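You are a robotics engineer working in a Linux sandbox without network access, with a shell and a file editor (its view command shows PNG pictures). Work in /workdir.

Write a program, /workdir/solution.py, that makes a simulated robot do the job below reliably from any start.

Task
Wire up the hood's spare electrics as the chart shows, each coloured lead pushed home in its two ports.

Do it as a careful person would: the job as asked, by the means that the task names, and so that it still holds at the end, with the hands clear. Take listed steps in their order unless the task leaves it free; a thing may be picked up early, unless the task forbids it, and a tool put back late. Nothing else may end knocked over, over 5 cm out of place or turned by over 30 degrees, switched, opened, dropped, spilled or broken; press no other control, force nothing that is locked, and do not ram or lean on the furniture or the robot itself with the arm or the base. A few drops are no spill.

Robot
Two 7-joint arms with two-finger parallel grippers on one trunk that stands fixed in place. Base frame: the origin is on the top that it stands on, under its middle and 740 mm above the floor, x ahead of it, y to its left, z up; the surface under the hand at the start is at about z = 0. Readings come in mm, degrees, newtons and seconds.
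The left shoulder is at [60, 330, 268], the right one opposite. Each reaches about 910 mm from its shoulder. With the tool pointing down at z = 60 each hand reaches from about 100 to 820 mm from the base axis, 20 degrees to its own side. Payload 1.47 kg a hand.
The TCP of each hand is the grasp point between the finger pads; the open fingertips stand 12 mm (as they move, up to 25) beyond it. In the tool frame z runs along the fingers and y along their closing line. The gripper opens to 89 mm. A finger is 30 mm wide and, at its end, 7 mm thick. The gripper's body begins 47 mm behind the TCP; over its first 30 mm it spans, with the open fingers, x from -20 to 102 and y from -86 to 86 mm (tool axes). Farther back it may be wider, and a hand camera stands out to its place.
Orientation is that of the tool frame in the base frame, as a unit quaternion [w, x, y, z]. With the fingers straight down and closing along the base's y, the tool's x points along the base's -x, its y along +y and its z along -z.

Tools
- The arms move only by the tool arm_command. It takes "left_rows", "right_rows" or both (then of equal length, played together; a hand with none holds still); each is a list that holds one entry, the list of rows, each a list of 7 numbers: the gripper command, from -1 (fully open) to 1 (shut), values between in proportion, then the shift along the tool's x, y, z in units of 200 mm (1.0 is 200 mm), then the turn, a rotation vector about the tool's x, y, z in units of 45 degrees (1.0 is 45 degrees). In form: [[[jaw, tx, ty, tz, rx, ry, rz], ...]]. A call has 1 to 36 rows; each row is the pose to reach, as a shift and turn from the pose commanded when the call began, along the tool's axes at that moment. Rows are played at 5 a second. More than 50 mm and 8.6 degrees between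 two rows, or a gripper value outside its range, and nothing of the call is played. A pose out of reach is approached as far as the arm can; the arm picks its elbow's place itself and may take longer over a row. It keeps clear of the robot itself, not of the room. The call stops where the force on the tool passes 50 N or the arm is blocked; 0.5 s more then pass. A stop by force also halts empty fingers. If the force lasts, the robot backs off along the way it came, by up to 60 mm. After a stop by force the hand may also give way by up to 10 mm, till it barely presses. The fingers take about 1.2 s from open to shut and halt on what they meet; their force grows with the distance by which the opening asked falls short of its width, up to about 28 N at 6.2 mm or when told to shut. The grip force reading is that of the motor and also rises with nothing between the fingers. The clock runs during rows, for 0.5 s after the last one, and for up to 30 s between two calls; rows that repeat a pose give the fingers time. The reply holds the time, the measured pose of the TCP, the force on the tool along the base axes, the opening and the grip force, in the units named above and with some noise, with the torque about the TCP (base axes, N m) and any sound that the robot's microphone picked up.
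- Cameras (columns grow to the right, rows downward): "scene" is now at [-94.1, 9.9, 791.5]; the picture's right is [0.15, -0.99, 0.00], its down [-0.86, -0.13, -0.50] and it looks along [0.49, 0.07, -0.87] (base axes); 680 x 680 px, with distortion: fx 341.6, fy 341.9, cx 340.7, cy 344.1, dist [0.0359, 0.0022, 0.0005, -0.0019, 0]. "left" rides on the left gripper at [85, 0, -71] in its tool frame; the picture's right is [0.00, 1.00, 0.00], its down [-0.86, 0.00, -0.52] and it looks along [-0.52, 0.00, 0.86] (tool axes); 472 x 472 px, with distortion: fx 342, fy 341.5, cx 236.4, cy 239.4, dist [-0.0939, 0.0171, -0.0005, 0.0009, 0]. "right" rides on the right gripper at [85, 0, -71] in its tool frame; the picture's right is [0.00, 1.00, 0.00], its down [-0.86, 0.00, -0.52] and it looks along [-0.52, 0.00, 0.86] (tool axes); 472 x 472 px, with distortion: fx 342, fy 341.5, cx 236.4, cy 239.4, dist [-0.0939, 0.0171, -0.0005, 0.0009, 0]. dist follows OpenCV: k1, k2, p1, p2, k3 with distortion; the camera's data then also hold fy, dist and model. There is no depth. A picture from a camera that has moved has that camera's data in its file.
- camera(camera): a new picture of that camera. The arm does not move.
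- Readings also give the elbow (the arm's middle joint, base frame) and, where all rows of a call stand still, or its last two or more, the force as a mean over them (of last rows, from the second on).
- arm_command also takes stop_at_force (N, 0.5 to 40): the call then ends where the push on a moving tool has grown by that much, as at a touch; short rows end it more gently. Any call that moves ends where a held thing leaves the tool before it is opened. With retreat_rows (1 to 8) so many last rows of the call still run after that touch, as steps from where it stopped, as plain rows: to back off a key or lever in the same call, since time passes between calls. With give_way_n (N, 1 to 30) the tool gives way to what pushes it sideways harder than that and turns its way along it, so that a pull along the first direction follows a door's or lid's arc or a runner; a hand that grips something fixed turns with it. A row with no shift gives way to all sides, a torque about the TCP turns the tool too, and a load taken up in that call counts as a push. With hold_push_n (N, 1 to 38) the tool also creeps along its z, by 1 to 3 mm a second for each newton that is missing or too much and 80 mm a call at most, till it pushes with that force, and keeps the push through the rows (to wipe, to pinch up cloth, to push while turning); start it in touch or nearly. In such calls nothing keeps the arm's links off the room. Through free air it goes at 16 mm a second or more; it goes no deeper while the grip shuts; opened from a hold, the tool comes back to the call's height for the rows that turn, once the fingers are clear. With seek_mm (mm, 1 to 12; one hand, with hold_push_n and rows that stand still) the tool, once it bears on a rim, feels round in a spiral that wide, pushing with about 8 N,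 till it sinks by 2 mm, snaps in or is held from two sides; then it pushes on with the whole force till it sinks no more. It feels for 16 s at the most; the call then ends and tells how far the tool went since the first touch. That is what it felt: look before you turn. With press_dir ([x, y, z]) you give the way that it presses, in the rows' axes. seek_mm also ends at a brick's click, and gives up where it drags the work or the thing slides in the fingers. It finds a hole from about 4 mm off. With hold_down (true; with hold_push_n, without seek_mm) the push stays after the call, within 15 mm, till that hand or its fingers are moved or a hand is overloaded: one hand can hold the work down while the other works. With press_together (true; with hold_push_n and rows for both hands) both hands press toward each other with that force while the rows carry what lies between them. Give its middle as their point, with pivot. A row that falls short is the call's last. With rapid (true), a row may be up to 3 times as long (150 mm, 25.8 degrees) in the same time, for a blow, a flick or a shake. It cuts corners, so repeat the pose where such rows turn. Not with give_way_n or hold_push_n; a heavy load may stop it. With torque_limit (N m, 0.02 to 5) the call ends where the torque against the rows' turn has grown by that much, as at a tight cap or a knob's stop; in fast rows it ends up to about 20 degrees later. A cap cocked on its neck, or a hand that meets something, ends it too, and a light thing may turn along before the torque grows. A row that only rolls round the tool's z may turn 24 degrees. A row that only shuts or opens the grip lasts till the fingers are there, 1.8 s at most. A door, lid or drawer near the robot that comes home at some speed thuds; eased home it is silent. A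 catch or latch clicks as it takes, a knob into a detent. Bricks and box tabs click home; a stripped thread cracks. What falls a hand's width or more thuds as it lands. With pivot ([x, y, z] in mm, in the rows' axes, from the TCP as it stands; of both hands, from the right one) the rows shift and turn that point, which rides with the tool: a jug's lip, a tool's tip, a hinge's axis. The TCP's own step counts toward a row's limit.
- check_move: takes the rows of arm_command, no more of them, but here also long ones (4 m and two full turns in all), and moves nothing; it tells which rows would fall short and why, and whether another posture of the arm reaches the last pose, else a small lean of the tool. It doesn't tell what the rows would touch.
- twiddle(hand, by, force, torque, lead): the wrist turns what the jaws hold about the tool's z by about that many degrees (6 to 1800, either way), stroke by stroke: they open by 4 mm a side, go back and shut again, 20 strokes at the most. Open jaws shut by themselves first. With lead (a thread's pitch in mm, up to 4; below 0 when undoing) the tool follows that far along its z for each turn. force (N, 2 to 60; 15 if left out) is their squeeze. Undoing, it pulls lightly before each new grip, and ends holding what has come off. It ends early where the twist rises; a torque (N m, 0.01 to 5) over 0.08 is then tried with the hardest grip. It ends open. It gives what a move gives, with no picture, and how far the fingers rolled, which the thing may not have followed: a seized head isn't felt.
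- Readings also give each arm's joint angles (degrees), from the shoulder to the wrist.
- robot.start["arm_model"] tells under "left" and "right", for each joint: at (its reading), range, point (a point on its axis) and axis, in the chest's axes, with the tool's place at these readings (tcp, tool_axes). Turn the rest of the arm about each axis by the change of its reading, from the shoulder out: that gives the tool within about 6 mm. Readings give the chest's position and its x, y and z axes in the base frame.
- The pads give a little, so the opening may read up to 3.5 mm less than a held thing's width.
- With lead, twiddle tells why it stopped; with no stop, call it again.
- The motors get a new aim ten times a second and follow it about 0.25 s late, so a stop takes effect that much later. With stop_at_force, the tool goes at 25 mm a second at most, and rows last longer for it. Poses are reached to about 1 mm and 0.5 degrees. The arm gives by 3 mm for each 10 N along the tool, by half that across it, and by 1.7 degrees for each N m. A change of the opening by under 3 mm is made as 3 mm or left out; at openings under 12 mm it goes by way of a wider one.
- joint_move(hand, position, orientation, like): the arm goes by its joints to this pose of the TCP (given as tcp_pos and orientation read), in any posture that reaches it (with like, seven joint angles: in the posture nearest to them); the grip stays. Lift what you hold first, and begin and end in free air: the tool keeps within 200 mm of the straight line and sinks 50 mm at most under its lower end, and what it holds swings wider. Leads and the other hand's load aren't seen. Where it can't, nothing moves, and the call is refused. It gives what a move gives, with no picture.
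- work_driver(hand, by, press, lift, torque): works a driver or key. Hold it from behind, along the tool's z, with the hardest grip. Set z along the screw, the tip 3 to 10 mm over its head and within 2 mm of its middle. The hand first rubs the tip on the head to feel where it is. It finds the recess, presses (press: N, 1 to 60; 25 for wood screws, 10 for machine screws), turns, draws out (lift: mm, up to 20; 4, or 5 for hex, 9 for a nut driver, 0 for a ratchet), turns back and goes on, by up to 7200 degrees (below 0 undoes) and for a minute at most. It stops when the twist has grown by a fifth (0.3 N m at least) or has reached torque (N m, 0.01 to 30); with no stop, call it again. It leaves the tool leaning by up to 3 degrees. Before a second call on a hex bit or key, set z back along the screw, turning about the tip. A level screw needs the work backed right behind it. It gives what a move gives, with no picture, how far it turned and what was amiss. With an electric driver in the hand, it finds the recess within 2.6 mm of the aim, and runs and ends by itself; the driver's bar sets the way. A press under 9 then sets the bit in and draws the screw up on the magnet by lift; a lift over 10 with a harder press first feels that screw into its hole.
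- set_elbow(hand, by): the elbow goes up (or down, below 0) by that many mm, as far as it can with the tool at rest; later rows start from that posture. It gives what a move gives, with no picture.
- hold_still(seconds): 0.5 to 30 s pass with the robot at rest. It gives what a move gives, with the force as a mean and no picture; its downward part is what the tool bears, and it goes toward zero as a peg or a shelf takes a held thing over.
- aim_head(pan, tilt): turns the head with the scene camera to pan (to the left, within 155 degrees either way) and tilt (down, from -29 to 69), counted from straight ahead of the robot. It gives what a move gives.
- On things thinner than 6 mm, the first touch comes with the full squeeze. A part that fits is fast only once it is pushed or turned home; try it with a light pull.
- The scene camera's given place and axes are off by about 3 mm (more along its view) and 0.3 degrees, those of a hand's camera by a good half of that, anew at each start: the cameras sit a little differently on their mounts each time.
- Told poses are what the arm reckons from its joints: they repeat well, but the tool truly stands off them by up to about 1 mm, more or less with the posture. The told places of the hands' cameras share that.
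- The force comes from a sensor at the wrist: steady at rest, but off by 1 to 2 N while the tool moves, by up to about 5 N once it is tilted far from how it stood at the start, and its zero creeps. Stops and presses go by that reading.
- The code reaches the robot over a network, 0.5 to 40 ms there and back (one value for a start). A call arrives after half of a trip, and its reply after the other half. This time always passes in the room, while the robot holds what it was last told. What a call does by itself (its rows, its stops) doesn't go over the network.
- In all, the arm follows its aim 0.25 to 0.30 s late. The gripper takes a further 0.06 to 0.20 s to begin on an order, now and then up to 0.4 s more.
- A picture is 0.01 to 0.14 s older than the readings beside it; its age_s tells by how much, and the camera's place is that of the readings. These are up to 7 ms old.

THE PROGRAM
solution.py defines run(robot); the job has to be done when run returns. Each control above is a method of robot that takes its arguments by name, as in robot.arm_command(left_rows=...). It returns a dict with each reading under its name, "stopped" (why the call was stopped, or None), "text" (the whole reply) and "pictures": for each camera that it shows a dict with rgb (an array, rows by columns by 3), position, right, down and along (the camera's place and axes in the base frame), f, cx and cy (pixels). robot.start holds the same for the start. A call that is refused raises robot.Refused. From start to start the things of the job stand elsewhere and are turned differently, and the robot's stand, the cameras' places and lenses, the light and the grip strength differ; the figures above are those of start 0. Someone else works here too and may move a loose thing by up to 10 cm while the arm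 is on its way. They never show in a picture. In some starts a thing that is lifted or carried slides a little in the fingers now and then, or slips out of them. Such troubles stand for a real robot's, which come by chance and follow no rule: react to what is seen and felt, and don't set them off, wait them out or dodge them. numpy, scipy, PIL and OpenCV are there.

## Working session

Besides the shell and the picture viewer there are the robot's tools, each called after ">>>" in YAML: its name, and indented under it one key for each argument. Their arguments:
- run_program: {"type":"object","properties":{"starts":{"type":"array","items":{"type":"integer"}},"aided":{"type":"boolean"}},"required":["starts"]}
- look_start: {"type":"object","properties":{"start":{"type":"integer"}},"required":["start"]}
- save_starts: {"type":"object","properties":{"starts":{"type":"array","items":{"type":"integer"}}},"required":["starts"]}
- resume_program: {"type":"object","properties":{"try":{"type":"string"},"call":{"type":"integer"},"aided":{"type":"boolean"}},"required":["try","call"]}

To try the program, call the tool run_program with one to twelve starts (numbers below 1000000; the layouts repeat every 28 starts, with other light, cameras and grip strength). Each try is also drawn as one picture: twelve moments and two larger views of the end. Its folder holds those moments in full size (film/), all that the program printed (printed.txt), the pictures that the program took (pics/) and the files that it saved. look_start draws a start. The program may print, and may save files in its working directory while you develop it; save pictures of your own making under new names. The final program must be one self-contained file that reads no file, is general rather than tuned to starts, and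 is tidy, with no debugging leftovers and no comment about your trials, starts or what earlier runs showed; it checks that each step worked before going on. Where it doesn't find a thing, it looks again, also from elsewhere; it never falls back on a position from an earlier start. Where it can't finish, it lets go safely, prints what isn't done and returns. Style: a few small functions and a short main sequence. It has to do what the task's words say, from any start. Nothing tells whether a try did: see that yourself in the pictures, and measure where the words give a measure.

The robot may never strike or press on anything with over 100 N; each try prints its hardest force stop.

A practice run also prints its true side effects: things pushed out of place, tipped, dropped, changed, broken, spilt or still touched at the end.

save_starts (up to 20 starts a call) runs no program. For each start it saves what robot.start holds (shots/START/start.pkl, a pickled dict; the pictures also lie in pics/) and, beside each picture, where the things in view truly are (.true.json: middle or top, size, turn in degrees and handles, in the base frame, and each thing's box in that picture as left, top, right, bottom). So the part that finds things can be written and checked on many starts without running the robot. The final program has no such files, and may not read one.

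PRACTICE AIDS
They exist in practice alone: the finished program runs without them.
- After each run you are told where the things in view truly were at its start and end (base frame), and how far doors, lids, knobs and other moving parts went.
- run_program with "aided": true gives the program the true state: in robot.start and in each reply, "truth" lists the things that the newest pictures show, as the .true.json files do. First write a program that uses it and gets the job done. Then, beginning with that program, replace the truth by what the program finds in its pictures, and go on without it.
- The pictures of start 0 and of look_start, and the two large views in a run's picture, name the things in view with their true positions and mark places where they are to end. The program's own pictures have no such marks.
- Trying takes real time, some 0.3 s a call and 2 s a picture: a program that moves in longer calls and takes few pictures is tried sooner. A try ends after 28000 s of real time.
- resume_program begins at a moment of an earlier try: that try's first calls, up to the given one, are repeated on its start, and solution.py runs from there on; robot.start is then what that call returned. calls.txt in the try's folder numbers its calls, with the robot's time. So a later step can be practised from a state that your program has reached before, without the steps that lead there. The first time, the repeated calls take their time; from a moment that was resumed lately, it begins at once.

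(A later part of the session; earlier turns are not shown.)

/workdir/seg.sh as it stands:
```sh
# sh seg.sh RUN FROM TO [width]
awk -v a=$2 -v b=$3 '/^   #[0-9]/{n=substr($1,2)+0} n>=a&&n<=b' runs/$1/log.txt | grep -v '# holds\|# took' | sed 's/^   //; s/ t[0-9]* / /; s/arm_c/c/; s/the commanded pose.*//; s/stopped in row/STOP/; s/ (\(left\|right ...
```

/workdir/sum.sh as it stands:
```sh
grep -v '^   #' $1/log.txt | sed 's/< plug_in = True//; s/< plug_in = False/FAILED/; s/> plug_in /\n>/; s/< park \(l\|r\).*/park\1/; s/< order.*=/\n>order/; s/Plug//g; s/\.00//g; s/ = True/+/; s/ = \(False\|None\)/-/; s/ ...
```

>>> run_program:
  starts: [143,145,148,151,152,154,159,161,162,164,165,166]

```text
start 143: the program ran to its end; ended at 988 s after 498 calls; force stops 0; side effects: none; picture: runs/019_start143/film.png
truly, at the start (base frame, mm): green lead middle [233.0, 264.0, 2.0]; green plug middle [342.0, 293.0, 6.0], turned 96.0 degrees; green plug middle [346.0, 258.0, 6.0], turned 96.0 degrees; purple lead middle [208.0, 206.0, 2.0]; purple plug middle [321.0, 213.0, 6.0], turned 85.0 degrees; purple plug middle [318.0, 177.0, 6.0], turned 85.0 degrees; brown lead middle [289.0, 139.0, 2.0]; brown plug middle [402.0, 152.0, 6.0], turned 88.0 degrees; brown plug middle [400.0, 116.0, 6.0], turned 88.0 degrees; pink lead middle [308.0, 52.0, 2.0]; pink plug middle [418.0, 78.0, 6.0], turned 94.0 degrees; pink plug middle [420.0, 42.0, 6.0], turned 94.0 degrees; blue lead middle [244.0, -41.0, 2.0]; blue plug middle [356.0, -25.0, 6.0], turned 89.0 degrees; blue plug middle [355.0, -61.0, 6.0], turned 89.0 degrees; red lead middle [287.0, -105.0, 2.0]
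truly, at the end (base frame, mm): green lead middle [377.0, 83.0, 35.0]; green plug middle [454.0, -45.0, 42.0], turned 90.0 degrees; green plug middle [454.0, 210.0, 42.0], turned 90.0 degrees; purple lead middle [359.0, 34.0, 24.0]; purple plug middle [454.0, 145.0, 42.0], turned 90.0 degrees; purple plug middle [454.0, -75.0, 42.0], turned 90.0 degrees; brown lead middle [369.0, 143.0, 22.0]; brown plug middle [454.0, 270.0, 42.0], turned 90.0 degrees; brown plug middle [454.0, 15.0, 42.0], turned 90.0 degrees; pink lead middle [351.0, 46.0, 18.0]; pink plug middle [454.0, 115.0, 42.0], turned 91.0 degrees; pink plug middle [454.0, -15.0, 42.0], turned 90.0 degrees; blue lead middle [374.0, 143.0, 25.0]; blue plug middle [454.0, 45.0, 42.0], turned 90.0 degrees; blue plug middle [454.0, 240.0, 42.0], turned 90.0 degrees; red lead middle [363.0, -274.0, 25.0]
All leads are wired and checked.

start 145: the program ran to its end; ended at 1444 s after 777 calls; force stops 1, the hardest at 50 N; side effects: none; picture: runs/019_start145/film.png
truly, at the start (base frame, mm): green lead middle [283.0, 381.0, 2.0]; green plug middle [396.0, 369.0, 6.0], turned 75.0 degrees; green plug middle [386.0, 334.0, 6.0], turned 75.0 degrees; purple lead middle [260.0, 237.0, 2.0]; purple plug middle [371.0, 260.0, 6.0], turned 93.0 degrees; purple plug middle [372.0, 224.0, 6.0], turned 93.0 degrees; brown lead middle [284.0, 176.0, 2.0]; brown plug middle [397.0, 182.0, 6.0], turned 84.0 degrees; brown plug middle [393.0, 146.0, 6.0], turned 84.0 degrees; pink lead middle [208.0, 61.0, 4.0]; pink plug middle [317.0, 87.0, 6.0], turned 98.0 degrees; pink plug middle [321.0, 52.0, 6.0], turned 93.0 degrees; blue lead middle [288.0, 61.0, 2.0]; blue plug middle [399.0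, 41.0, 6.0], turned 71.0 degrees; blue plug middle [387.0, 7.0, 6.0], turned 71.0 degrees; red lead middle [264.0, -115.0, 2.0]
truly, at the end (base frame, mm): green lead middle [379.0, 131.0, 32.0]; green plug middle [454.0, 5.0, 42.0], turned 90.0 degrees; green plug middle [454.0, 260.0, 42.0], turned 90.0 degrees; purple lead middle [382.0, 83.0, 28.0]; purple plug middle [454.0, 195.0, 42.0], turned 90.0 degrees; purple plug middle [454.0, -25.0, 42.0], turned 90.0 degrees; brown lead middle [374.0, 186.0, 22.0]; brown plug middle [454.0, 320.0, 42.0], turned 90.0 degrees; brown plug middle [454.0, 65.0, 42.0], turned 90.0 degrees; pink lead middle [371.0, 84.0, 32.0]; pink plug middle [454.0, 35.0, 42.0], turned -94.0 degrees; pink plug middle [454.0, 165.0, 42.0], turned 91.0 degrees; blue lead middle [374.0, 182.0, 26.0]; blue plug middle [454.0, 95.0, 42.0], turned 90.0 degrees; blue plug middle [454.0, 290.0, 42.0], turned 90.0 degrees; red lead middle [366.0, -199.0, 31.0]
All leads are wired and checked.

start 148: the program ran to its end; ended at 1939 s after 966 calls; force stops 2, the hardest at 67 N; side effects: none; picture: runs/019_start148/film.png
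truly, at the start (base frame, mm): green lead middle [-46.0, 159.0, 2.0]; green plug middle [41.0, 231.0, 6.0], turned 120.0 degrees; green plug middle [59.0, 200.0, 6.0], turned 120.0 degrees; purple lead middle [30.0, 98.0, 2.0]; purple plug middle [125.0, 159.0, 6.0], turned 114.0 degrees; purple plug middle [139.0, 126.0, 6.0], turned 114.0 degrees; brown lead middle [116.0, -37.0, 2.0]; brown plug middle [173.0, 61.0, 6.0], turned 141.0 degrees; brown plug middle [200.0, 38.0, 6.0], turned 138.0 degrees; pink lead middle [121.0, -101.0, 3.0]; pink plug middle [197.0, -24.0, 6.0], turned 127.0 degrees; pink plug middle [224.0, -46.0, 6.0], turned 123.0 degrees; blue lead middle [234.0, -91.0, 2.0]; blue plug middle [271.0, 17.0, 6.0], turned 146.0 degrees; blue plug middle [301.0, -4.0, 6.0], turned 146.0 degrees; red lead middle [304.0, -163.0, 3.0]
truly, at the end (base frame, mm): green lead middle [204.0, 35.0, 29.0]; green plug middle [353.0, 6.0, 42.0], turned -45.0 degrees; green plug middle [172.0, 186.0, 42.0], turned 135.0 degrees; purple lead middle [259.0, 38.0, 29.0]; purple plug middle [218.0, 141.0, 42.0], turned 128.0 degrees; purple plug middle [374.0, -15.0, 42.0], turned 134.0 degrees; brown lead middle [160.0, 79.0, 23.0]; brown plug middle [130.0, 229.0, 42.0], turned 135.0 degrees; brown plug middle [310.0, 49.0, 42.0], turned 134.0 degrees; pink lead middle [211.0, -1.0, 21.0]; pink plug middle [240.0, 120.0, 42.0], turned 135.0 degrees; pink plug middle [331.0, 28.0, 42.0], turned 134.0 degrees; blue lead middle [163.0, 83.0, 22.0]; blue plug middle [289.0, 70.0, 42.0], turned 135.0 degrees; blue plug middle [151.0, 208.0, 42.0], turned 135.0 degrees; red lead middle [453.0, -170.0, 35.0]
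All leads are wired and checked.

start 151: the program ran to its end; ended at 1498 s after 806 calls; force stops 1, the hardest at 61 N; side effects: none; picture: runs/019_start151/film.png
truly, at the start (base frame, mm): green lead middle [263.0, 349.0, 2.0]; green plug middle [360.0, 407.0, 6.0], turned 112.0 degrees; green plug middle [374.0, 374.0, 6.0], turned 112.0 degrees; purple lead middle [209.0, 212.0, 4.0]; purple plug middle [284.0, 299.0, 6.0], turned 134.0 degrees; purple plug middle [304.0, 270.0, 6.0], turned 127.0 degrees; brown lead middle [265.0, 227.0, 3.0]; brown plug middle [379.0, 244.0, 6.0], turned 88.0 degrees; brown plug middle [374.0, 207.0, 6.0], turned 94.0 degrees; pink lead middle [212.0, 107.0, 2.0]; pink plug middle [319.0, 142.0, 6.0], turned 99.0 degrees; pink plug middle [325.0, 107.0, 6.0], turned 99.0 degrees; blue lead middle [346.0, 94.0, 9.0]; blue plug middle [419.0, 155.0, 6.0], turned 77.0 degrees; blue plug middle [411.0, 120.0, 6.0], turned 77.0 degrees; red lead middle [293.0, 62.0, 2.0]
truly, at the end (base frame, mm): green lead middle [382.0, 180.0, 34.0]; green plug middle [454.0, 55.0, 42.0], turned 90.0 degrees; green plug middle [454.0, 310.0, 42.0], turned 90.0 degrees; purple lead middle [387.0, 137.0, 31.0]; purple plug middle [454.0, 245.0, 42.0], turned 90.0 degrees; purple plug middle [454.0, 25.0, 42.0], turned 90.0 degrees; brown lead middle [371.0, 234.0, 20.0]; brown plug middle [454.0, 370.0, 42.0], turned 90.0 degrees; brown plug middle [454.0, 115.0, 42.0], turned 90.0 degrees; pink lead middle [360.0, 131.0, 22.0]; pink plug middle [454.0, 215.0, 42.0], turned 90.0 degrees; pink plug middle [454.0, 85.0, 42.0], turned 90.0 degrees; blue lead middle [385.0, 209.0, 25.0]; blue plug middle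 [454.0, 340.0, 42.0], turned 90.0 degrees; blue plug middle [454.0, 145.0, 42.0], turned -90.0 degrees; red lead middle [363.0, -176.0, 26.0]
All leads are wired and checked.

start 152: the program ran to its end; ended at 1513 s after 873 calls; force stops 1, the hardest at 50 N; side effects: none; picture: runs/019_start152/film.png
truly, at the start (base frame, mm): green lead middle [286.0, 274.0, 4.0]; green plug middle [390.0, 320.0, 6.0], turned 106.0 degrees; green plug middle [397.0, 286.0, 6.0], turned 105.0 degrees; purple lead middle [243.0, 250.0, 3.0]; purple plug middle [355.0, 228.0, 6.0], turned 71.0 degrees; purple plug middle [341.0, 194.0, 6.0], turned 72.0 degrees; brown lead middle [270.0, 80.0, 2.0]; brown plug middle [376.0, 119.0, 6.0], turned 101.0 degrees; brown plug middle [383.0, 84.0, 6.0], turned 101.0 degrees; pink lead middle [235.0, 39.0, 4.0]; pink plug middle [352.0, 37.0, 6.0], turned 89.0 degrees; pink plug middle [337.0, 4.0, 6.0], turned 80.0 degrees; blue lead middle [249.0, -39.0, 2.0]; blue plug middle [361.0, -32.0, 6.0], turned 83.0 degrees; blue plug middle [358.0, -67.0, 6.0], turned 82.0 degrees; red lead middle [232.0, -129.0, 2.0]
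truly, at the end (base frame, mm): green lead middle [396.0, 75.0, 38.0]; green plug middle [454.0, -45.0, 42.0], turned 91.0 degrees; green plug middle [454.0, 210.0, 42.0], turned 90.0 degrees; purple lead middle [378.0, 36.0, 26.0]; purple plug middle [454.0, -75.0, 42.0], turned 90.0 degrees; purple plug middle [454.0, 145.0, 42.0], turned 91.0 degrees; brown lead middle [370.0, 143.0, 20.0]; brown plug middle [454.0, 270.0, 42.0], turned 90.0 degrees; brown plug middle [454.0, 15.0, 42.0], turned 90.0 degrees; pink lead middle [350.0, 54.0, 18.0]; pink plug middle [454.0, 115.0, 42.0], turned 91.0 degrees; pink plug middle [454.0, -15.0, 42.0], turned 90.0 degrees; blue lead middle [375.0, 142.0, 23.0]; blue plug middle [454.0, 45.0, 42.0], turned 90.0 degrees; blue plug middle [454.0, 240.0, 42.0], turned 90.0 degrees; red lead middle [364.0, -275.0, 26.0]
All leads are wired and checked.

start 154: the program ran to its end; ended at 2656 s after 1441 calls; force stops 0; side effects: none; picture: runs/019_start154/film.png
truly, at the start (base frame, mm): green lead middle [292.0, 355.0, 2.0]; green plug middle [401.0, 325.0, 6.0], turned 65.0 degrees; green plug middle [386.0, 292.0, 6.0], turned 65.0 degrees; purple lead middle [202.0, 163.0, 2.0]; purple plug middle [312.0, 189.0, 6.0], turned 94.0 degrees; purple plug middle [315.0, 153.0, 6.0], turned 94.0 degrees; brown lead middle [266.0, 111.0, 2.0]; brown plug middle [378.0, 123.0, 6.0], turned 87.0 degrees; brown plug middle [376.0, 87.0, 6.0], turned 87.0 degrees; pink lead middle [244.0, 5.0, 4.0]; pink plug middle [349.0, 47.0, 6.0], turned 103.0 degrees; pink plug middle [356.0, 12.0, 6.0], turned 101.0 degrees; blue lead middle [288.0, -28.0, 2.0]; blue plug middle [401.0, -32.0, 6.0],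 turned 79.0 degrees; blue plug middle [393.0, -68.0, 6.0], turned 79.0 degrees; red lead middle [276.0, -133.0, 2.0]
truly, at the end (base frame, mm): green lead middle [380.0, 82.0, 33.0]; green plug middle [454.0, -45.0, 42.0], turned 90.0 degrees; green plug middle [454.0, 210.0, 42.0], turned 90.0 degrees; purple lead middle [376.0, 35.0, 31.0]; purple plug middle [454.0, -75.0, 42.0], turned 90.0 degrees; purple plug middle [454.0, 145.0, 42.0], turned 89.0 degrees; brown lead middle [370.0, 144.0, 21.0]; brown plug middle [454.0, 270.0, 42.0], turned 90.0 degrees; brown plug middle [454.0, 15.0, 42.0], turned 90.0 degrees; pink lead middle [361.0, 51.0, 22.0]; pink plug middle [454.0, 115.0, 42.0], turned -90.0 degrees; pink plug middle [454.0, -15.0, 42.0], turned -89.0 degrees; blue lead middle [373.0, 142.0, 23.0]; blue plug middle [454.0, 45.0, 42.0], turned 90.0 degrees; blue plug middle [454.0, 240.0, 42.0], turned 90.0 degrees; red lead middle [383.0, -269.0, 31.0]
All leads are wired and checked.

start 159: the program ran to its end; ended at 1303 s after 675 calls; force stops 0; side effects: none; picture: runs/019_start159/film.png
truly, at the start (base frame, mm): green lead middle [268.0, 315.0, 2.0]; green plug middle [376.0, 279.0, 6.0], turned 63.0 degrees; green plug middle [359.0, 247.0, 6.0], turned 63.0 degrees; purple lead middle [289.0, 140.0, 2.0]; purple plug middle [400.0, 161.0, 6.0], turned 92.0 degrees; purple plug middle [401.0, 125.0, 6.0], turned 92.0 degrees; brown lead middle [313.0, 77.0, 2.0]; brown plug middle [425.0, 87.0, 6.0], turned 86.0 degrees; brown plug middle [423.0, 51.0, 6.0], turned 86.0 degrees; pink lead middle [229.0, 8.0, 2.0]; pink plug middle [342.0, 8.0, 6.0], turned 81.0 degrees; pink plug middle [337.0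, -27.0, 6.0], turned 81.0 degrees; blue lead middle [299.0, -52.0, 2.0]; blue plug middle [411.0, -44.0, 6.0], turned 85.0 degrees; blue plug middle [408.0, -80.0, 6.0], turned 85.0 degrees; red lead middle [260.0, -156.0, 2.0]
truly, at the end (base frame, mm): green lead middle [377.0, 34.0, 35.0]; green plug middle [454.0, -94.0, 42.0], turned 89.0 degrees; green plug middle [454.0, 160.0, 42.0], turned 90.0 degrees; purple lead middle [360.0, -16.0, 23.0]; purple plug middle [454.0, 95.0, 42.0], turned 90.0 degrees; purple plug middle [454.0, -125.0, 42.0], turned 89.0 degrees; brown lead middle [373.0, 92.0, 24.0]; brown plug middle [454.0, 220.0, 42.0], turned 90.0 degrees; brown plug middle [454.0, -35.0, 42.0], turned 90.0 degrees; pink lead middle [349.0, -1.0, 20.0]; pink plug middle [454.0, 65.0, 42.0], turned 90.0 degrees; pink plug middle [454.0, -65.0, 42.0], turned 89.0 degrees; blue lead middle [366.0, 90.0, 24.0]; blue plug middle [454.0, -5.0, 42.0], turned 90.0 degrees; blue plug middle [454.0, 190.0, 42.0], turned 90.0 degrees; red lead middle [363.0, -324.0, 27.0]
All leads are wired and checked.

start 161: the program ran to its end; ended at 1711 s after 775 calls; force stops 0; side effects: none; picture: runs/019_start161/film.png
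truly, at the start (base frame, mm): green lead middle [268.0, 369.0, 2.0]; green plug middle [381.0, 357.0, 6.0], turned 75.0 degrees; green plug middle [371.0, 322.0, 6.0], turned 75.0 degrees; purple lead middle [271.0, 288.0, 2.0]; purple plug middle [383.0, 269.0, 6.0], turned 71.0 degrees; purple plug middle [371.0, 235.0, 6.0], turned 71.0 degrees; brown lead middle [217.0, 115.0, 2.0]; brown plug middle [314.0, 173.0, 6.0], turned 112.0 degrees; brown plug middle [327.0, 139.0, 6.0], turned 112.0 degrees; pink lead middle [299.0, 158.0, 6.0]; pink plug middle [411.0, 150.0, 6.0], turned 75.0 degrees; pink plug middle [401.0, 115.0, 6.0], turned 75.0 degrees; blue lead middle [300.0, 76.0, 2.0]; blue plug middle [414.0, 63.0, 6.0], turned 54.0 degrees; blue plug middle [393.0, 34.0, 6.0], turned 54.0 degrees; red lead middle [283.0, -101.0, 2.0]
truly, at the end (base frame, mm): green lead middle [378.0, 133.0, 36.0]; green plug middle [454.0, 5.0, 42.0], turned 90.0 degrees; green plug middle [454.0, 260.0, 42.0], turned 90.0 degrees; purple lead middle [374.0, 85.0, 28.0]; purple plug middle [454.0, -25.0, 42.0], turned 90.0 degrees; purple plug middle [454.0, 195.0, 42.0], turned 90.0 degrees; brown lead middle [402.0, 198.0, 36.0]; brown plug middle [454.0, 320.0, 42.0], turned 90.0 degrees; brown plug middle [454.0, 65.0, 42.0], turned 90.0 degrees; pink lead middle [349.0, 97.0, 20.0]; pink plug middle [454.0, 165.0, 42.0], turned 90.0 degrees; pink plug middle [454.0, 35.0, 42.0], turned 90.0 degrees; blue lead middle [360.0, 183.0, 19.0]; blue plug middle [454.0, 290.0, 42.0], turned 90.0 degrees; blue plug middle [454.0, 95.0, 42.0], turned 90.0 degrees; red lead middle [355.0, -215.0, 26.0]
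All leads are wired and checked.

start 162: the program ran to its end; ended at 1371 s after 642 calls; force stops 1, the hardest at 50 N; side effects: none; picture: runs/019_start162/film.png
truly, at the start (base frame, mm): green lead middle [259.0, 377.0, 3.0]; green plug middle [366.0, 423.0, 6.0], turned 110.0 degrees; green plug middle [369.0, 386.0, 6.0], turned 102.0 degrees; purple lead middle [238.0, 345.0, 3.0]; purple plug middle [344.0, 320.0, 6.0], turned 66.0 degrees; purple plug middle [338.0, 286.0, 6.0], turned 68.0 degrees; brown lead middle [299.0, 241.0, 2.0]; brown plug middle [409.0, 269.0, 6.0], turned 95.0 degrees; brown plug middle [412.0, 234.0, 6.0], turned 95.0 degrees; pink lead middle [281.0, 176.0, 2.0]; pink plug middle [393.0, 162.0, 6.0], turned 74.0 degrees; pink plug middle [384.0, 128.0, 6.0], turned 74.0 degrees; blue lead middle [283.0, 93.0, 2.0]; blue plug middle [395.0, 84.0, 6.0], turned 76.0 degrees; blue plug middle [387.0, 49.0, 6.0], turned 76.0 degrees; red lead middle [244.0, -40.0, 3.0]
truly, at the end (base frame, mm): green lead middle [386.0, 180.0, 34.0]; green plug middle [454.0, 310.0, 42.0], turned 90.0 degrees; green plug middle [454.0, 55.0, 42.0], turned 90.0 degrees; purple lead middle [376.0, 134.0, 29.0]; purple plug middle [454.0, 25.0, 42.0], turned 90.0 degrees; purple plug middle [454.0, 245.0, 42.0], turned 90.0 degrees; brown lead middle [369.0, 245.0, 24.0]; brown plug middle [454.0, 370.0, 42.0], turned 90.0 degrees; brown plug middle [454.0, 115.0, 42.0], turned 90.0 degrees; pink lead middle [350.0, 149.0, 18.0]; pink plug middle [454.0, 215.0, 42.0], turned 91.0 degrees; pink plug middle [454.0, 85.0, 42.0], turned 90.0 degrees; blue lead middle [359.0, 245.0, 22.0]; blue plug middle [454.0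, 145.0, 42.0], turned -90.0 degrees; blue plug middle [454.0, 340.0, 42.0], turned 90.0 degrees; red lead middle [371.0, -160.0, 26.0]
All leads are wired and checked.

start 164: the program ran to its end; ended at 1074 s after 534 calls; force stops 0; side effects: none; picture: runs/019_start164/film.png
truly, at the start (base frame, mm): green lead middle [306.0, 375.0, 2.0]; green plug middle [418.0, 386.0, 6.0], turned 87.0 degrees; green plug middle [417.0, 351.0, 6.0], turned 87.0 degrees; purple lead middle [279.0, 354.0, 5.0]; purple plug middle [383.0, 298.0, 6.0], turned 59.0 degrees; purple plug middle [356.0, 280.0, 6.0], turned 61.0 degrees; brown lead middle [248.0, 221.0, 2.0]; brown plug middle [359.0, 239.0, 6.0], turned 90.0 degrees; brown plug middle [359.0, 203.0, 6.0], turned 90.0 degrees; pink lead middle [308.0, 118.0, 2.0]; pink plug middle [414.0, 158.0, 6.0], turned 102.0 degrees; pink plug middle [421.0, 122.0, 6.0], turned 102.0 degrees; blue lead middle [245.0, 16.0, 4.0]; blue plug middle [344.0, 69.0, 6.0], turned 107.0 degrees; blue plug middle [357.0, 35.0, 6.0], turned 107.0 degrees; red lead middle [236.0, -10.0, 6.0]
truly, at the end (base frame, mm): green lead middle [385.0, 182.0, 27.0]; green plug middle [454.0, 55.0, 42.0], turned 90.0 degrees; green plug middle [454.0, 310.0, 42.0], turned 90.0 degrees; purple lead middle [375.0, 136.0, 25.0]; purple plug middle [454.0, 25.0, 42.0], turned 89.0 degrees; purple plug middle [454.0, 245.0, 42.0], turned 90.0 degrees; brown lead middle [369.0, 240.0, 23.0]; brown plug middle [454.0, 370.0, 42.0], turned 90.0 degrees; brown plug middle [454.0, 115.0, 42.0], turned 90.0 degrees; pink lead middle [350.0, 146.0, 18.0]; pink plug middle [454.0, 215.0, 42.0], turned 90.0 degrees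; pink plug middle [454.0, 85.0, 42.0], turned 90.0 degrees; blue lead middle [357.0, 243.0, 22.0]; blue plug middle [454.0, 340.0, 42.0], turned 90.0 degrees; blue plug middle [454.0, 145.0, 42.0], turned 90.0 degrees; red lead middle [351.0, -182.0, 24.0]
All leads are wired and checked.

start 165: the program ran to its end; ended at 1014 s after 514 calls; force stops 1, the hardest at 122 N; side effects: none; picture: runs/019_start165/film.png
truly, at the start (base frame, mm): green lead middle [261.0, 412.0, 2.0]; green plug middle [374.0, 418.0, 6.0], turned 84.0 degrees; green plug middle [370.0, 383.0, 6.0], turned 84.0 degrees; purple lead middle [224.0, 251.0, 2.0]; purple plug middle [315.0, 318.0, 6.0], turned 117.0 degrees; purple plug middle [332.0, 286.0, 6.0], turned 117.0 degrees; brown lead middle [256.0, 155.0, 2.0]; brown plug middle [342.0, 228.0, 6.0], turned 121.0 degrees; brown plug middle [361.0, 198.0, 6.0], turned 121.0 degrees; pink lead middle [205.0, 100.0, 4.0]; pink plug middle [310.0, 140.0, 6.0], turned 103.0 degrees; pink plug middle [317.0, 104.0, 6.0], turned 102.0 degrees; blue lead middle [200.0, 36.0, 2.0]; blue plug middle [310.0, 62.0, 6.0], turned 94.0 degrees; blue plug middle [312.0, 26.0, 6.0], turned 94.0 degrees; red lead middle [202.0, -41.0, 2.0]
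truly, at the end (base frame, mm): green lead middle [316.0, 185.0, 31.0]; green plug middle [404.0, 310.0, 42.0], turned 90.0 degrees; green plug middle [404.0, 55.0, 42.0], turned 90.0 degrees; purple lead middle [317.0, 133.0, 36.0]; purple plug middle [404.0, 25.0, 42.0], turned 90.0 degrees; purple plug middle [404.0, 245.0, 42.0], turned 90.0 degrees; brown lead middle [325.0, 239.0, 23.0]; brown plug middle [404.0, 370.0, 42.0], turned 90.0 degrees; brown plug middle [404.0, 115.0, 42.0], turned 90.0 degrees; pink lead middle [307.0, 137.0, 28.0]; pink plug middle [404.0, 215.0, 42.0], turned 90.0 degrees; pink plug middle [404.0, 85.0, 42.0], turned 90.0 degrees; blue lead middle [322.0, 243.0, 30.0]; blue plug middle [404.0, 145.0, 42.0], turned 90.0 degrees; blue plug middle [404.0, 340.0, 42.0], turned 90.0 degrees; red lead middle [301.0, -175.0, 23.0]
All leads are wired and checked.

start 166: the program ran to its end; ended at 941 s after 485 calls; force stops 1, the hardest at 50 N; side effects: none; picture: runs/019_start166/film.png
truly, at the start (base frame, mm): green lead middle [224.0, 423.0, 2.0]; green plug middle [335.0, 402.0, 6.0], turned 71.0 degrees; green plug middle [323.0, 369.0, 6.0], turned 71.0 degrees; purple lead middle [210.0, 256.0, 2.0]; purple plug middle [310.0, 308.0, 6.0], turned 108.0 degrees; purple plug middle [322.0, 274.0, 6.0], turned 108.0 degrees; brown lead middle [288.0, 234.0, 2.0]; brown plug middle [400.0, 242.0, 6.0], turned 56.0 degrees; brown plug middle [380.0, 212.0, 6.0], turned 56.0 degrees; pink lead middle [245.0, 164.0, 2.0]; pink plug middle [358.0, 165.0, 6.0], turned 81.0 degrees; pink plug middle [353.0, 129.0, 6.0], turned 81.0 degrees; blue lead middle [281.0, 67.0, 2.0]; blue plug middle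 [393.0, 71.0, 6.0], turned 83.0 degrees; blue plug middle [389.0, 35.0, 6.0], turned 83.0 degrees; red lead middle [296.0, -50.0, 2.0]
truly, at the end (base frame, mm): green lead middle [378.0, 183.0, 34.0]; green plug middle [454.0, 55.0, 42.0], turned 90.0 degrees; green plug middle [454.0, 310.0, 42.0], turned 90.0 degrees; purple lead middle [377.0, 135.0, 29.0]; purple plug middle [454.0, 25.0, 42.0], turned 90.0 degrees; purple plug middle [454.0, 245.0, 42.0], turned 90.0 degrees; brown lead middle [372.0, 240.0, 22.0]; brown plug middle [454.0, 370.0, 42.0], turned 90.0 degrees; brown plug middle [454.0, 115.0, 42.0], turned 90.0 degrees; pink lead middle [349.0, 147.0, 20.0]; pink plug middle [454.0, 215.0, 42.0], turned 90.0 degrees; pink plug middle [454.0, 85.0, 42.0], turned 90.0 degrees; blue lead middle [372.0, 242.0, 24.0]; blue plug middle [454.0, 145.0, 42.0], turned 90.0 degrees; blue plug middle [454.0, 340.0, 42.0], turned 90.0 degrees; red lead middle [363.0, -175.0, 22.0]
All leads are wired and checked.
```

```bash
cd /workdir
for d in runs/019_start*; do grep -B3 -A1 'passed its limit' $d/log.txt | grep '^   #[0-9]' | sed "s/^   /${d#runs/019_start} /"'; s/ t[0-9]* / /; s/arm_c/c/; s/(the readings.*//; s/the commanded pose.*/CP/; s/stopped in row/STOP/; s/ (\(left\|right\) hand)//; s/, /,/g; s/ j\[.*el[-0-9]*//; s/the force on the tool changed by as much as was asked/F/; s/the force on the tool passed its//' | cut -c1-150; done; grep -l leant runs/019_*/log.txt
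```

```text
145 #515 R c9 [-20.5,-235.2,63.6] y0 w12.2 F[-23,1,4] heard: snap
145 #516 R c1 [-16.1,-235.3,64.7] y-0 w18.6 F[0,1,0] STOP 1:  limit at 50 N 
145 #517 R c2 [-25.7,-236.3,64.3] y-0 w22.0 F[0,-1,0] 
148 #407 R c1 [-112.7,-157.4,178.3] y0 w21.1 F[4,4,-4] 
148 #409 R joint [-125.0,-152.2,196.1] y-0 w20.5 F[19,6,-20] stopped:  limit at 67 N 
148 #410 R joint [-126.2,-148.1,196.5] y1 w20.8 F[15,5,-16] stopped:  limit at 58 N 
151 #439 R c4 [-166.7,-270.4,106.8] y59 w22.0 F[2,0,0] 
151 #440 R c2 [-159.1,-270.7,164.3] y60 w25.6 F[27,-1,-21] 
151 #441 R joint [-134.4,-277.1,198.2] y49 w21.6 F[0,0,1] heard: pop | stopped:  limit at 61 N 
151 #442 R joint [-133.4,-242.5,282.8] y39 w24.8 F[1,0,1] 
152 #246 L joint [-129.7,288.3,169.8] y78 w22.0 F[0,0,0] 
152 #248 L c2 [-131.0,288.3,79.8] y78 w22.0 F[0,0,0] 
152 #249 L c20 [-124.7,312.4,35.5] y78 w22.0 F[0,-1,0] STOP 20:  limit at 50 N 
152 #250 L c1 [-124.9,312.4,35.4] y78 w22.0 F[0,0,0] 
162 #234 L c10 [-17.5,235.1,62.8] y0 w12.0 F[-25,8,1] heard: snap
162 #235 L c1 [-14.3,234.7,63.2] y0 w21.2 F[-1,0,0] STOP 1:  limit at 50 N 
162 #236 L c2 [-26.4,234.0,62.8] y-0 w21.6 F[0,0,0] 
165 #411 R c3 [-156.4,-51.8,79.7] y-5 w21.8 F[0,-1,1] 
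165 #412 R c26 [-108.3,-55.6,28.9] y-5 w21.8 F[0,0,1] 
165 #413 R c1 [-109.2,-55.3,41.4] y-5 w15.6 F[1,-1,1] STOP 1:  limit at 122 N 
165 #414 R c1 [-110.1,-54.2,41.4] y-5 w21.1 F[0,-1,0] 
166 #73 L c9 [-20.0,360.3,64.3] y0 w11.8 F[-24,1,8] heard: snap
166 #74 L c1 [-14.9,359.9,64.1] y-0 w20.0 F[-2,-1,0] STOP 1:  limit at 50 N 
166 #75 L c2 [-24.6,360.1,64.1] y-0 w21.5 F[0,0,0] 
```

```bash
cd /workdir && cat > sum2.sh <<'E'
for d in "$@"; do echo == $d; sh sum.sh runs/$d 520 | grep -v '^>order\|^ *$\|plain' | awk '/^> check/ {gsub(/ -?[0-9]+\.[0-9]+/,""); print; next} /DRAW|LAY|STOP|grasp-|push-?[0-9]*-|NOTF|FAIL|LOST|pop|leant|CHECK|seek|ELBOW|thud|blocked/' ; done
E
sh sum2.sh 019_start143 019_start145 019_start148 019_start151 019_start152 019_start154 | sed 's/ y0 s1//g'
```

```text
== 019_start143
> purple v10 ((-117,328 y48)) DRAW#183 lgrasp+ pop push235+ ->((-220,60)) v11 ((-210,98 y-108)) DRAW#203 lgrasp+ pop push15+s ->((-250,180)) v13 ((-240,274 y108)) lgrasp+ push235+ 
> yellow v18 ((-126,-219 y-8) (-121,-184 y-9 s0.85)) rgrasp+ push-135+ 
> yellow v19 ((-117,-233 y-40)) rgrasp+ push-325+ 
> black v20 ((-46,-280 y5) (-46,-245 y6 s0.82)) rgrasp+ push-295+ 
> black v21 ((-28,-241 y-14 s0.74)) rgrasp+ push-75+ 
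> red v22 ((-71,-44 y-6) (-67,-8 y-6 s0.84)) rgrasp+ push-105+ 
> red v23 ((-61,-7 y26)) rgrasp+ push-265+ 
> white v24 ((-118,-106 y-22) (-131,-140 y-22 s0.83)) rgrasp+ push-45+ 
> white v25 ((-129,-143 y-53 s0.68)) rgrasp+ push-205+s 
> orange v26 ((-114,-379 y-63) (-84,-355 y-65 s0.83)) rgrasp+ push-235+ 
> orange v27 ((-115,-374 y-67)) rgrasp+ push-15+ 
> check real 1543 s 
== 019_start145
> pink v8 ((-156,223 y-19 s0.78) (-114,179 y-58 s0.66)) B9+24:23 lgrasp-#131 v9 ((-158,225 y-16 s0.78) (-112,183 y-54 s0.76)) LAY40#139 v10 none LAY40#143 lgrasp+ v11 C134+0:5->(F(-220,150 y-40) F(-220,-30 y-40) 440) v13 ((-203,56 y-106) (-184,39 y-113 s0.84)) B9+0:32 lgrasp+ push75+ 
> purple v16 ((-104,262 y7)) B9+60:31 lgrasp-#224 v17 ((-107,288 y42 s0.71)) B9+24:36 lgrasp+ STOP10#239 STOP10#240 v18 ((-134,271 y70)) B9+0:65 lgrasp+ push15+ 
> yellow v23 ((-57,-214 y11) (-64,-178 y10 s0.87)) rgrasp+ push-135+ 
> yellow v24 ((-56,-215 y15)) rgrasp+ push-325+ 
> white v25 ((-93,-137 y4) (-99,-104 y10 s0.87)) rgrasp+ push-45+ 
> white v26 ((-84,-142 y-28 s0.64)) B9+36:26 rgrasp+ push-205+ 
> black v27 ((-165,-224 y-9 s0.63) (-165,-193 y-5 s0.60)) CHECK#390 B9+24:37 rgrasp+ push-295+ 
> black v28 ((-170,-181 y54)) B9+48:17 rgrasp+ push-75+s 
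> red v29 ((-98,-24 y19) (-93,-58 y17 s0.65)) rgrasp+ push-105+ 
> red v30 ((-82,-66 y27)) DRAW#447 rgrasp+ pop push-265+ ->((-220,-60)) v31 ((-203,-92 y103)) DRAW#467 rgrasp+ pop push-265+ ->((-220,-0)) v32 ((-206,-43 y101)) B9+24:16 rgrasp+ push-105+ 
> orange v33 ((-119,-375 y26) (-134,-344 y28 s0.84)) rgrasp+ push-235+ 
> orange v34 ((-97,-380 y-48)) rgrasp+ push-15+ 
> check lgrasp+ press-45+ rgrasp+ press-295+ lgrasp+ press205+ rgrasp+ press-205+ lgrasp+ press300+ lgrasp+ press235+ lgrasp+ press135+ lgrasp+ press75+ lgrasp+ press45+ lgrasp+ press15+ lgrasp+ press-15+ lgrasp+ press-75+ rgrasp+ press-135+ rgrasp+ press-265+ rgrasp+ press-325+ rgrasp+ press-235+ lgrasp+ press330+ rgrasp+ press-105+ lgrasp+ press360+ lgrasp+ press105+ real 2333 s 
== 019_start148
> purple v4 ((-25,306 y10)) DRAW#65 rgrasp+ pop push15+ ->((-220,-180)) v5 ((-232,-126 y-125)) rgrasp+ push235+ 
> blue v7 ((-54,71 y-4)) CHECK#129 B9+24:39 rgrasp+ push330+ 
> green v13 ((-59,427 y38)) DRAW#244 rgrasp+ pop push300+ ->((-220,60)) v14 ((-212,102 y-100)) B9+60:21 rgrasp+ push45+ 
> white v17 ((-46,-101 y-13) (-57,-134 y-18 s0.84)) rgrasp+ push-45+ 
> white v18 ((-47,-140 y-16)) rgrasp+ push-205+ 
> black v19 ((-154,-232 y-12) (-161,-267 y-11 s0.81)) rgrasp+ push-295+s 
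> black v20 ((-111,-199 y48)) rgrasp+ push-75+ 
> yellow v21 ((-160,-118 y2) (-158,-155 y3 s0.75)) B9+36:28 rgrasp+ STOP10#383 v22 ((-156,-159 y4) (-157,-120 y0 s0.86)) B9+48:30 rgrasp+ STOP10#400 v23 ((-159,-120 y8) (-156,-159 y5 s0.84)) pop B9+24:28 rgrasp+ push-135+ 
> yellow v24 ((-133,-150 y35)) B9+60:28 rgrasp-#434 v25 ((-112,-141 y27 s0.73)) DRAW#444 rgrasp+ pop push-135+ ->((-250,-270)) v26 ((-256,-308 y-95)) rgrasp+ push-325+ 
> red v27 ((-70,11 y58 s0.65)) LAY40#487 rgrasp+ v28 C114+0:1->(F(-220,-120 y0) F(-250,-270 y0) 440) v29 ((-236,-221 y-94)) rgrasp+ push-265+ 
> red v31 ((-178,-168 y-54 s0.79)) B9+36:21 rgrasp+ push-105-(seek#548) v32 ((-195,-157 y4)) rgrasp+ push-105+ 
> orange v33 ((-180,-331 y13) (-172,-366 y12 s0.81)) rgrasp+ push-235+ 
> orange v34 ((-147,-381 y-66)) rgrasp+ push-15+ 
> check inf rgrasp-#637 press-205- rgrasp+ press-45+ rgrasp+ press135+ lgrasp-#669 press360- lgrasp+ press330+ lgrasp+ press300+ lgrasp+ press205+ lgrasp+ press75+ lgrasp+ press45+ lgrasp+ press-15+ rgrasp+ press-75+ rgrasp+ press-135+ rgrasp+ press-235+ rgrasp+ press-295+ rgrasp+ press-325+ lgrasp+ press235+ lgrasp+ press105+ lgrasp+ press15+ rgrasp+ press-265+ rgrasp+ press-105+ 
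> white v41 ((-56,525 y116 s0.68)) DRAW#855 rgrasp+ pop push-45+ ->((-250,-210)) v46 ((-111,-135 y-17 s0.77)) DRAW#898 rgrasp+ pop push-45+ ->((-220,-270)) v47 ((-207,-284 y-119)) B9+0:21 rgrasp+ push-205+s 
> check lgrasp+ press135+ real 2942 s 
   #411 t859 R joint [-191.4, -124.0, 169.5] y8 w18.5 F[0, 0, 0] j[12, 94, 128, 165, -54, -18] el-59 heard: pop, thud
== 019_start151
> blue v4 ((-37,128 y-99)) DRAW#63 lgrasp+ pop push330+ ->((-220,90)) v5 ((-220,97 y-54)) lgrasp+ push135+s 
> white v16 ((-66,-84 y-2) (-66,-120 y-1 s0.86)) rgrasp+ push-45+ 
> white v17 ((-62,-123 y-20)) rgrasp+ push-205+ 
> orange v18 ((-48,-370 y26) (-64,-338 y26 s0.82)) rgrasp+ push-235+ 
> orange v19 ((-42,-367 y-26)) rgrasp+ push-15+ 
> yellow v20 ((-130,-195 y-6) (-126,-159 y-7 s0.74)) rgrasp+ push-325+ 
> yellow v21 ((-126,-159 y-5 s0.73)) DRAW#358 rgrasp+ pop push-325+ ->((-220,-120)) v23 ((-188,-48 y87)) rgrasp+ push-135+ 
> black v24 ((-166,-288 y-17) (-155,-250 y-17 s0.75)) rgrasp+ push-295+ 
> black v25 ((-155,-250 y-16 s0.75)) B9+36:39 rgrasp-#422 v26 ((-146,-226 y59)) B9+60:26 rgrasp+ STOP10#436 pop v27 ((-159,-244 y90)) B9+60:65 rgrasp+ push-75+ 
> red v28 ((-61,38 y2)) B9+24:27 rgrasp+ push-105+s 
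> red v32 ((-76,64 y46 s0.71)) B9+24:23 rgrasp+ push-265+s 
> check inf rgrasp-#545 press-325- rgrasp+ press-205+ rgrasp+ press75+ rgrasp+ press-45+ lgrasp+ press360+ lgrasp+ press330+ lgrasp+ press205+ lgrasp+ press135+ lgrasp+ press45+ lgrasp+ press-15+ lgrasp+ press-75+ lgrasp+ press-105+ lgrasp+ press-135+ rgrasp+ press-235+ rgrasp+ press-265+ rgrasp+ press-295+ lgrasp+ press235+ lgrasp+ press300+ lgrasp+ press105+ lgrasp+ press15+ 
> yellow v39 ((-108,-321 y-73)) rgrasp+ push-325+s 
> check real 2339 s 
   #441 t896 R joint [-134.4, -277.1, 198.2] y49 w21.6 F[0, 0, 1] j[-20, -43, 136, 156, -55, -5] el-411 heard: pop | stopped (right hand): the force on the tool passed its limit at 61 N (the readings are from after the stop); the commanded pose is no
== 019_start152
> green v11 ((-101,325 y76)) LAY40#203 v12 none B9+36:297 lgrasp-#211 v13 ((-105,324 y78) (-123,321 y77 s0.87)) LAY40#218 v14 none LAY40#222 v15 none B9+0:203 lgrasp-#230 v16 ((-106,324 y78) (-124,320 y78 s0.85)) LAY80#237 v17 none LAY80#241 v18 none B9+24:255 lgrasp-#249 v19 ((-105,332 y80) (-124,321 y78 s0.83)) LAY80#256 v20 none LAY80#260 v21 none B9+24:238 lgrasp-#268 v22 ((-107,332 y81 s0.78) (-123,321 y76 s0.78)) LAY120#275 v23 none LAY120#279 lgrasp+ v24 C124+0:101->(F(-220,180 y0) F(-220,0 y0) 440) v25 ((-1
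> green v27 ((-158,106 y-23)) B9+60:26 lgrasp+ STOP10#332 v28 ((-146,103 y-15)) B9+60:30 lgrasp+ LOST#347 STOP10#347 v29 ((-147,102 y-13)) B9+48:66 lgrasp+ LOST#362 STOP10#362 v30 ((-147,98 y-12)) DRAW#370 lgrasp+ pop push300+s ->((-250,180)) v31 ((-202,213 y-133)) lgrasp+ push45-(seek#405) v32 ((-207,220 y-176)) B9+24:48 lgrasp-#419 v33 ((-236,210 y177)) lgrasp+ push45+ 
> yellow v36 ((-121,-218 y-2) (-119,-183 y-3 s0.85)) rgrasp+ push-135+ 
> yellow v37 ((-108,-229 y-42)) rgrasp+ push-325+ 
> white v38 ((-105,-136 y10) (-112,-101 y11 s0.86)) rgrasp+ push-45+ 
> white v39 ((-94,-141 y-36 s0.71)) rgrasp+ push-205+s 
> black v40 ((-106,-262 y-9 s0.68) (-114,-297 y-9 s0.67)) B9+36:26 rgrasp+ push-295+s 
> black v41 ((-75,-232 y23)) rgrasp+ push-75+ 
> red v42 ((-124,-18 y4) (-123,-52 y-0 s0.81)) rgrasp+ push-105+ 
> red v43 ((-119,-2 y52)) rgrasp+ push-265+ 
> orange v44 ((-68,-382 y-4) (-65,-346 y-4 s0.82)) rgrasp+ push-235+ 
> orange v45 ((-64,-380 y-38)) rgrasp+ push-15+ 
> check rgrasp+ press-205+ rgrasp+ press205+ rgrasp+ press-45+ rgrasp+ press-295+ rgrasp+ press105+ rgrasp+ press75+ lgrasp+ press360+ lgrasp+ press330+ lgrasp+ press300+ lgrasp+ press135+ lgrasp+ press45+ lgrasp+ press-15+ rgrasp+ press-135+ rgrasp+ press-325+ rgrasp+ press-265+ lgrasp+ press235+ lgrasp+ press15+ rgrasp+ press-75+ rgrasp+ press-105+ rgrasp+ press-235+ real 2415 s 
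== 019_start154
> white v15 ((-85,-100 y18) (-74,-136 y18 s0.87)) rgrasp+ push-45+ 
> white v16 ((-72,-139 y25)) rgrasp+ push-205+ 
> yellow v17 ((-115,-214 y-30 s0.79) (-95,-204 y-40 s0.75)) LAY40#288 lgrasp+ v18 C154+0:10->(F(-220,0 y0) F(-220,180 y0) 440) v20 ((-152,97 y58) (-179,140 y72 s0.85)) rgrasp+ push-135+s 
> yellow v21 ((-177,138 y75)) B9+24:15 rgrasp+ push-325+ 
> black v29 ((-110,-184 y-68 s0.62)) LAY40#387 v30 none B9+24:141 rgrasp-#395 NOTFOUND OWNPORT -1.0 inf inf inf 1.0 -1.0 inf inf -0.25 inf v43 ((-118,-195 y-60 s0.49) (-134,-158 y-54 s0.49)) LAY40#466 v44 none LAY40#470 v45 none B9+24:74 rgrasp-#478 v47 ((-120,-203 y-64 s0.76) (-95,-202 y-62 s0.62)) LAY80#490 rgrasp+ STOP10#502 v48 C94+0:2->(F(-220,0 y0) F(-220,180 y0) 440) v53 ((-144,-182 y-92) (-125,-153 y-55 s0.67)) B9+0:42 rgrasp+ push-295+s 
> black NOTFOUND OWNPORT -1.75 inf inf 0.25 inf DRAW#597 rgrasp+ pop push-295+ ->((-220,-30)) v69 ((-123,-160 y-58)) B9+24:25 rgrasp+ push-75+ 
> red v70 ((-77,-32 y4) (-78,-65 y4 s0.81)) LAY40#653 lgrasp+ v71 C124+0:1->(F(-220,0 y0) F(-220,180 y0) 440) v73 ((-204,99 y70)) rgrasp+ push-105-(seek#692) v74 ((-200,152 y97) (-210,81 y42 s0.78)) B9+0:22 rgrasp+ push-105+ 
> red v79 ((-82,-3 y146)) DRAW#738 rgrasp-#742 none DRAW#746 rgrasp-#750 none FAILED 
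> orange v80 ((-75,-396 y21) (-88,-362 y21 s0.82)) rgrasp+ push-235+ 
> orange v81 ((-66,-393 y-40)) rgrasp+ push-15+s 
> check inf rgrasp-#818 press-135- rgrasp+ press-45+ lgrasp+ press330+ lgrasp+ press135+ rgrasp+ press-205+ lgrasp+ press360+ lgrasp+ press300+ lgrasp+ press235+ lgrasp+ press205+ lgrasp+ press75+ lgrasp+ press45+ rgrasp+ press-105+ rgrasp+ press-295+ rgrasp+ press105+ rgrasp+ press15+ rgrasp+ press-15+ rgrasp+ press-75+ rgrasp+ press-325+ rgrasp+ press-235+ 
> red v88 ((-79,12 y110)) DRAW#1018 rgrasp+ pop push-265+ ->((-220,-30)) v93 ((-132,-163 y125)) DRAW#1054 rgrasp+ pop push-105+s ->((-220,90)) v98 ((-155,-19 y128)) rgrasp+ push-265-(seek#1106) v99 ((-136,-42 y101)) B9+36:49 rgrasp+ push-265-(seek#1130) v100 ((-124,-101 y88)) B9+0:86 rgrasp+ push-265-(seek#1154) v101 ((-127,-117 y73)) B9+60:74 rgrasp-#1168 v104 ((-72,-39 y45)) B9+48:104 rgrasp-#1188 v106 ((-54,-36 y72)) DRAW#1202 rgrasp+ pop push-265+ ->((-220,30)) FAILED 
> yellow NOTFOUND OWNPORT -0.25 inf -2.25 0.75 -2.25 rgrasp+ press-135+ pop v116 ((-137,-135 y31)) B9+60:29 rgrasp-#1288 v117 ((-124,-116 y44)) B9+60:39 rgrasp-#1300 v118 ((-101,-107 y35 s0.79)) B9+60:54 rgrasp-#1312 v119 ((-75,-105 y9 s0.76)) B9+0:112 rgrasp+ push-135+ 
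> check inf 
> red v126 ((-55,-222 y29 s0.78)) DRAW#1368 rgrasp+ pop push-265+ ->((-220,-30)) v131 ((-148,-189 y63)) rgrasp+ push-105+ 
> check real 4019 s 
```

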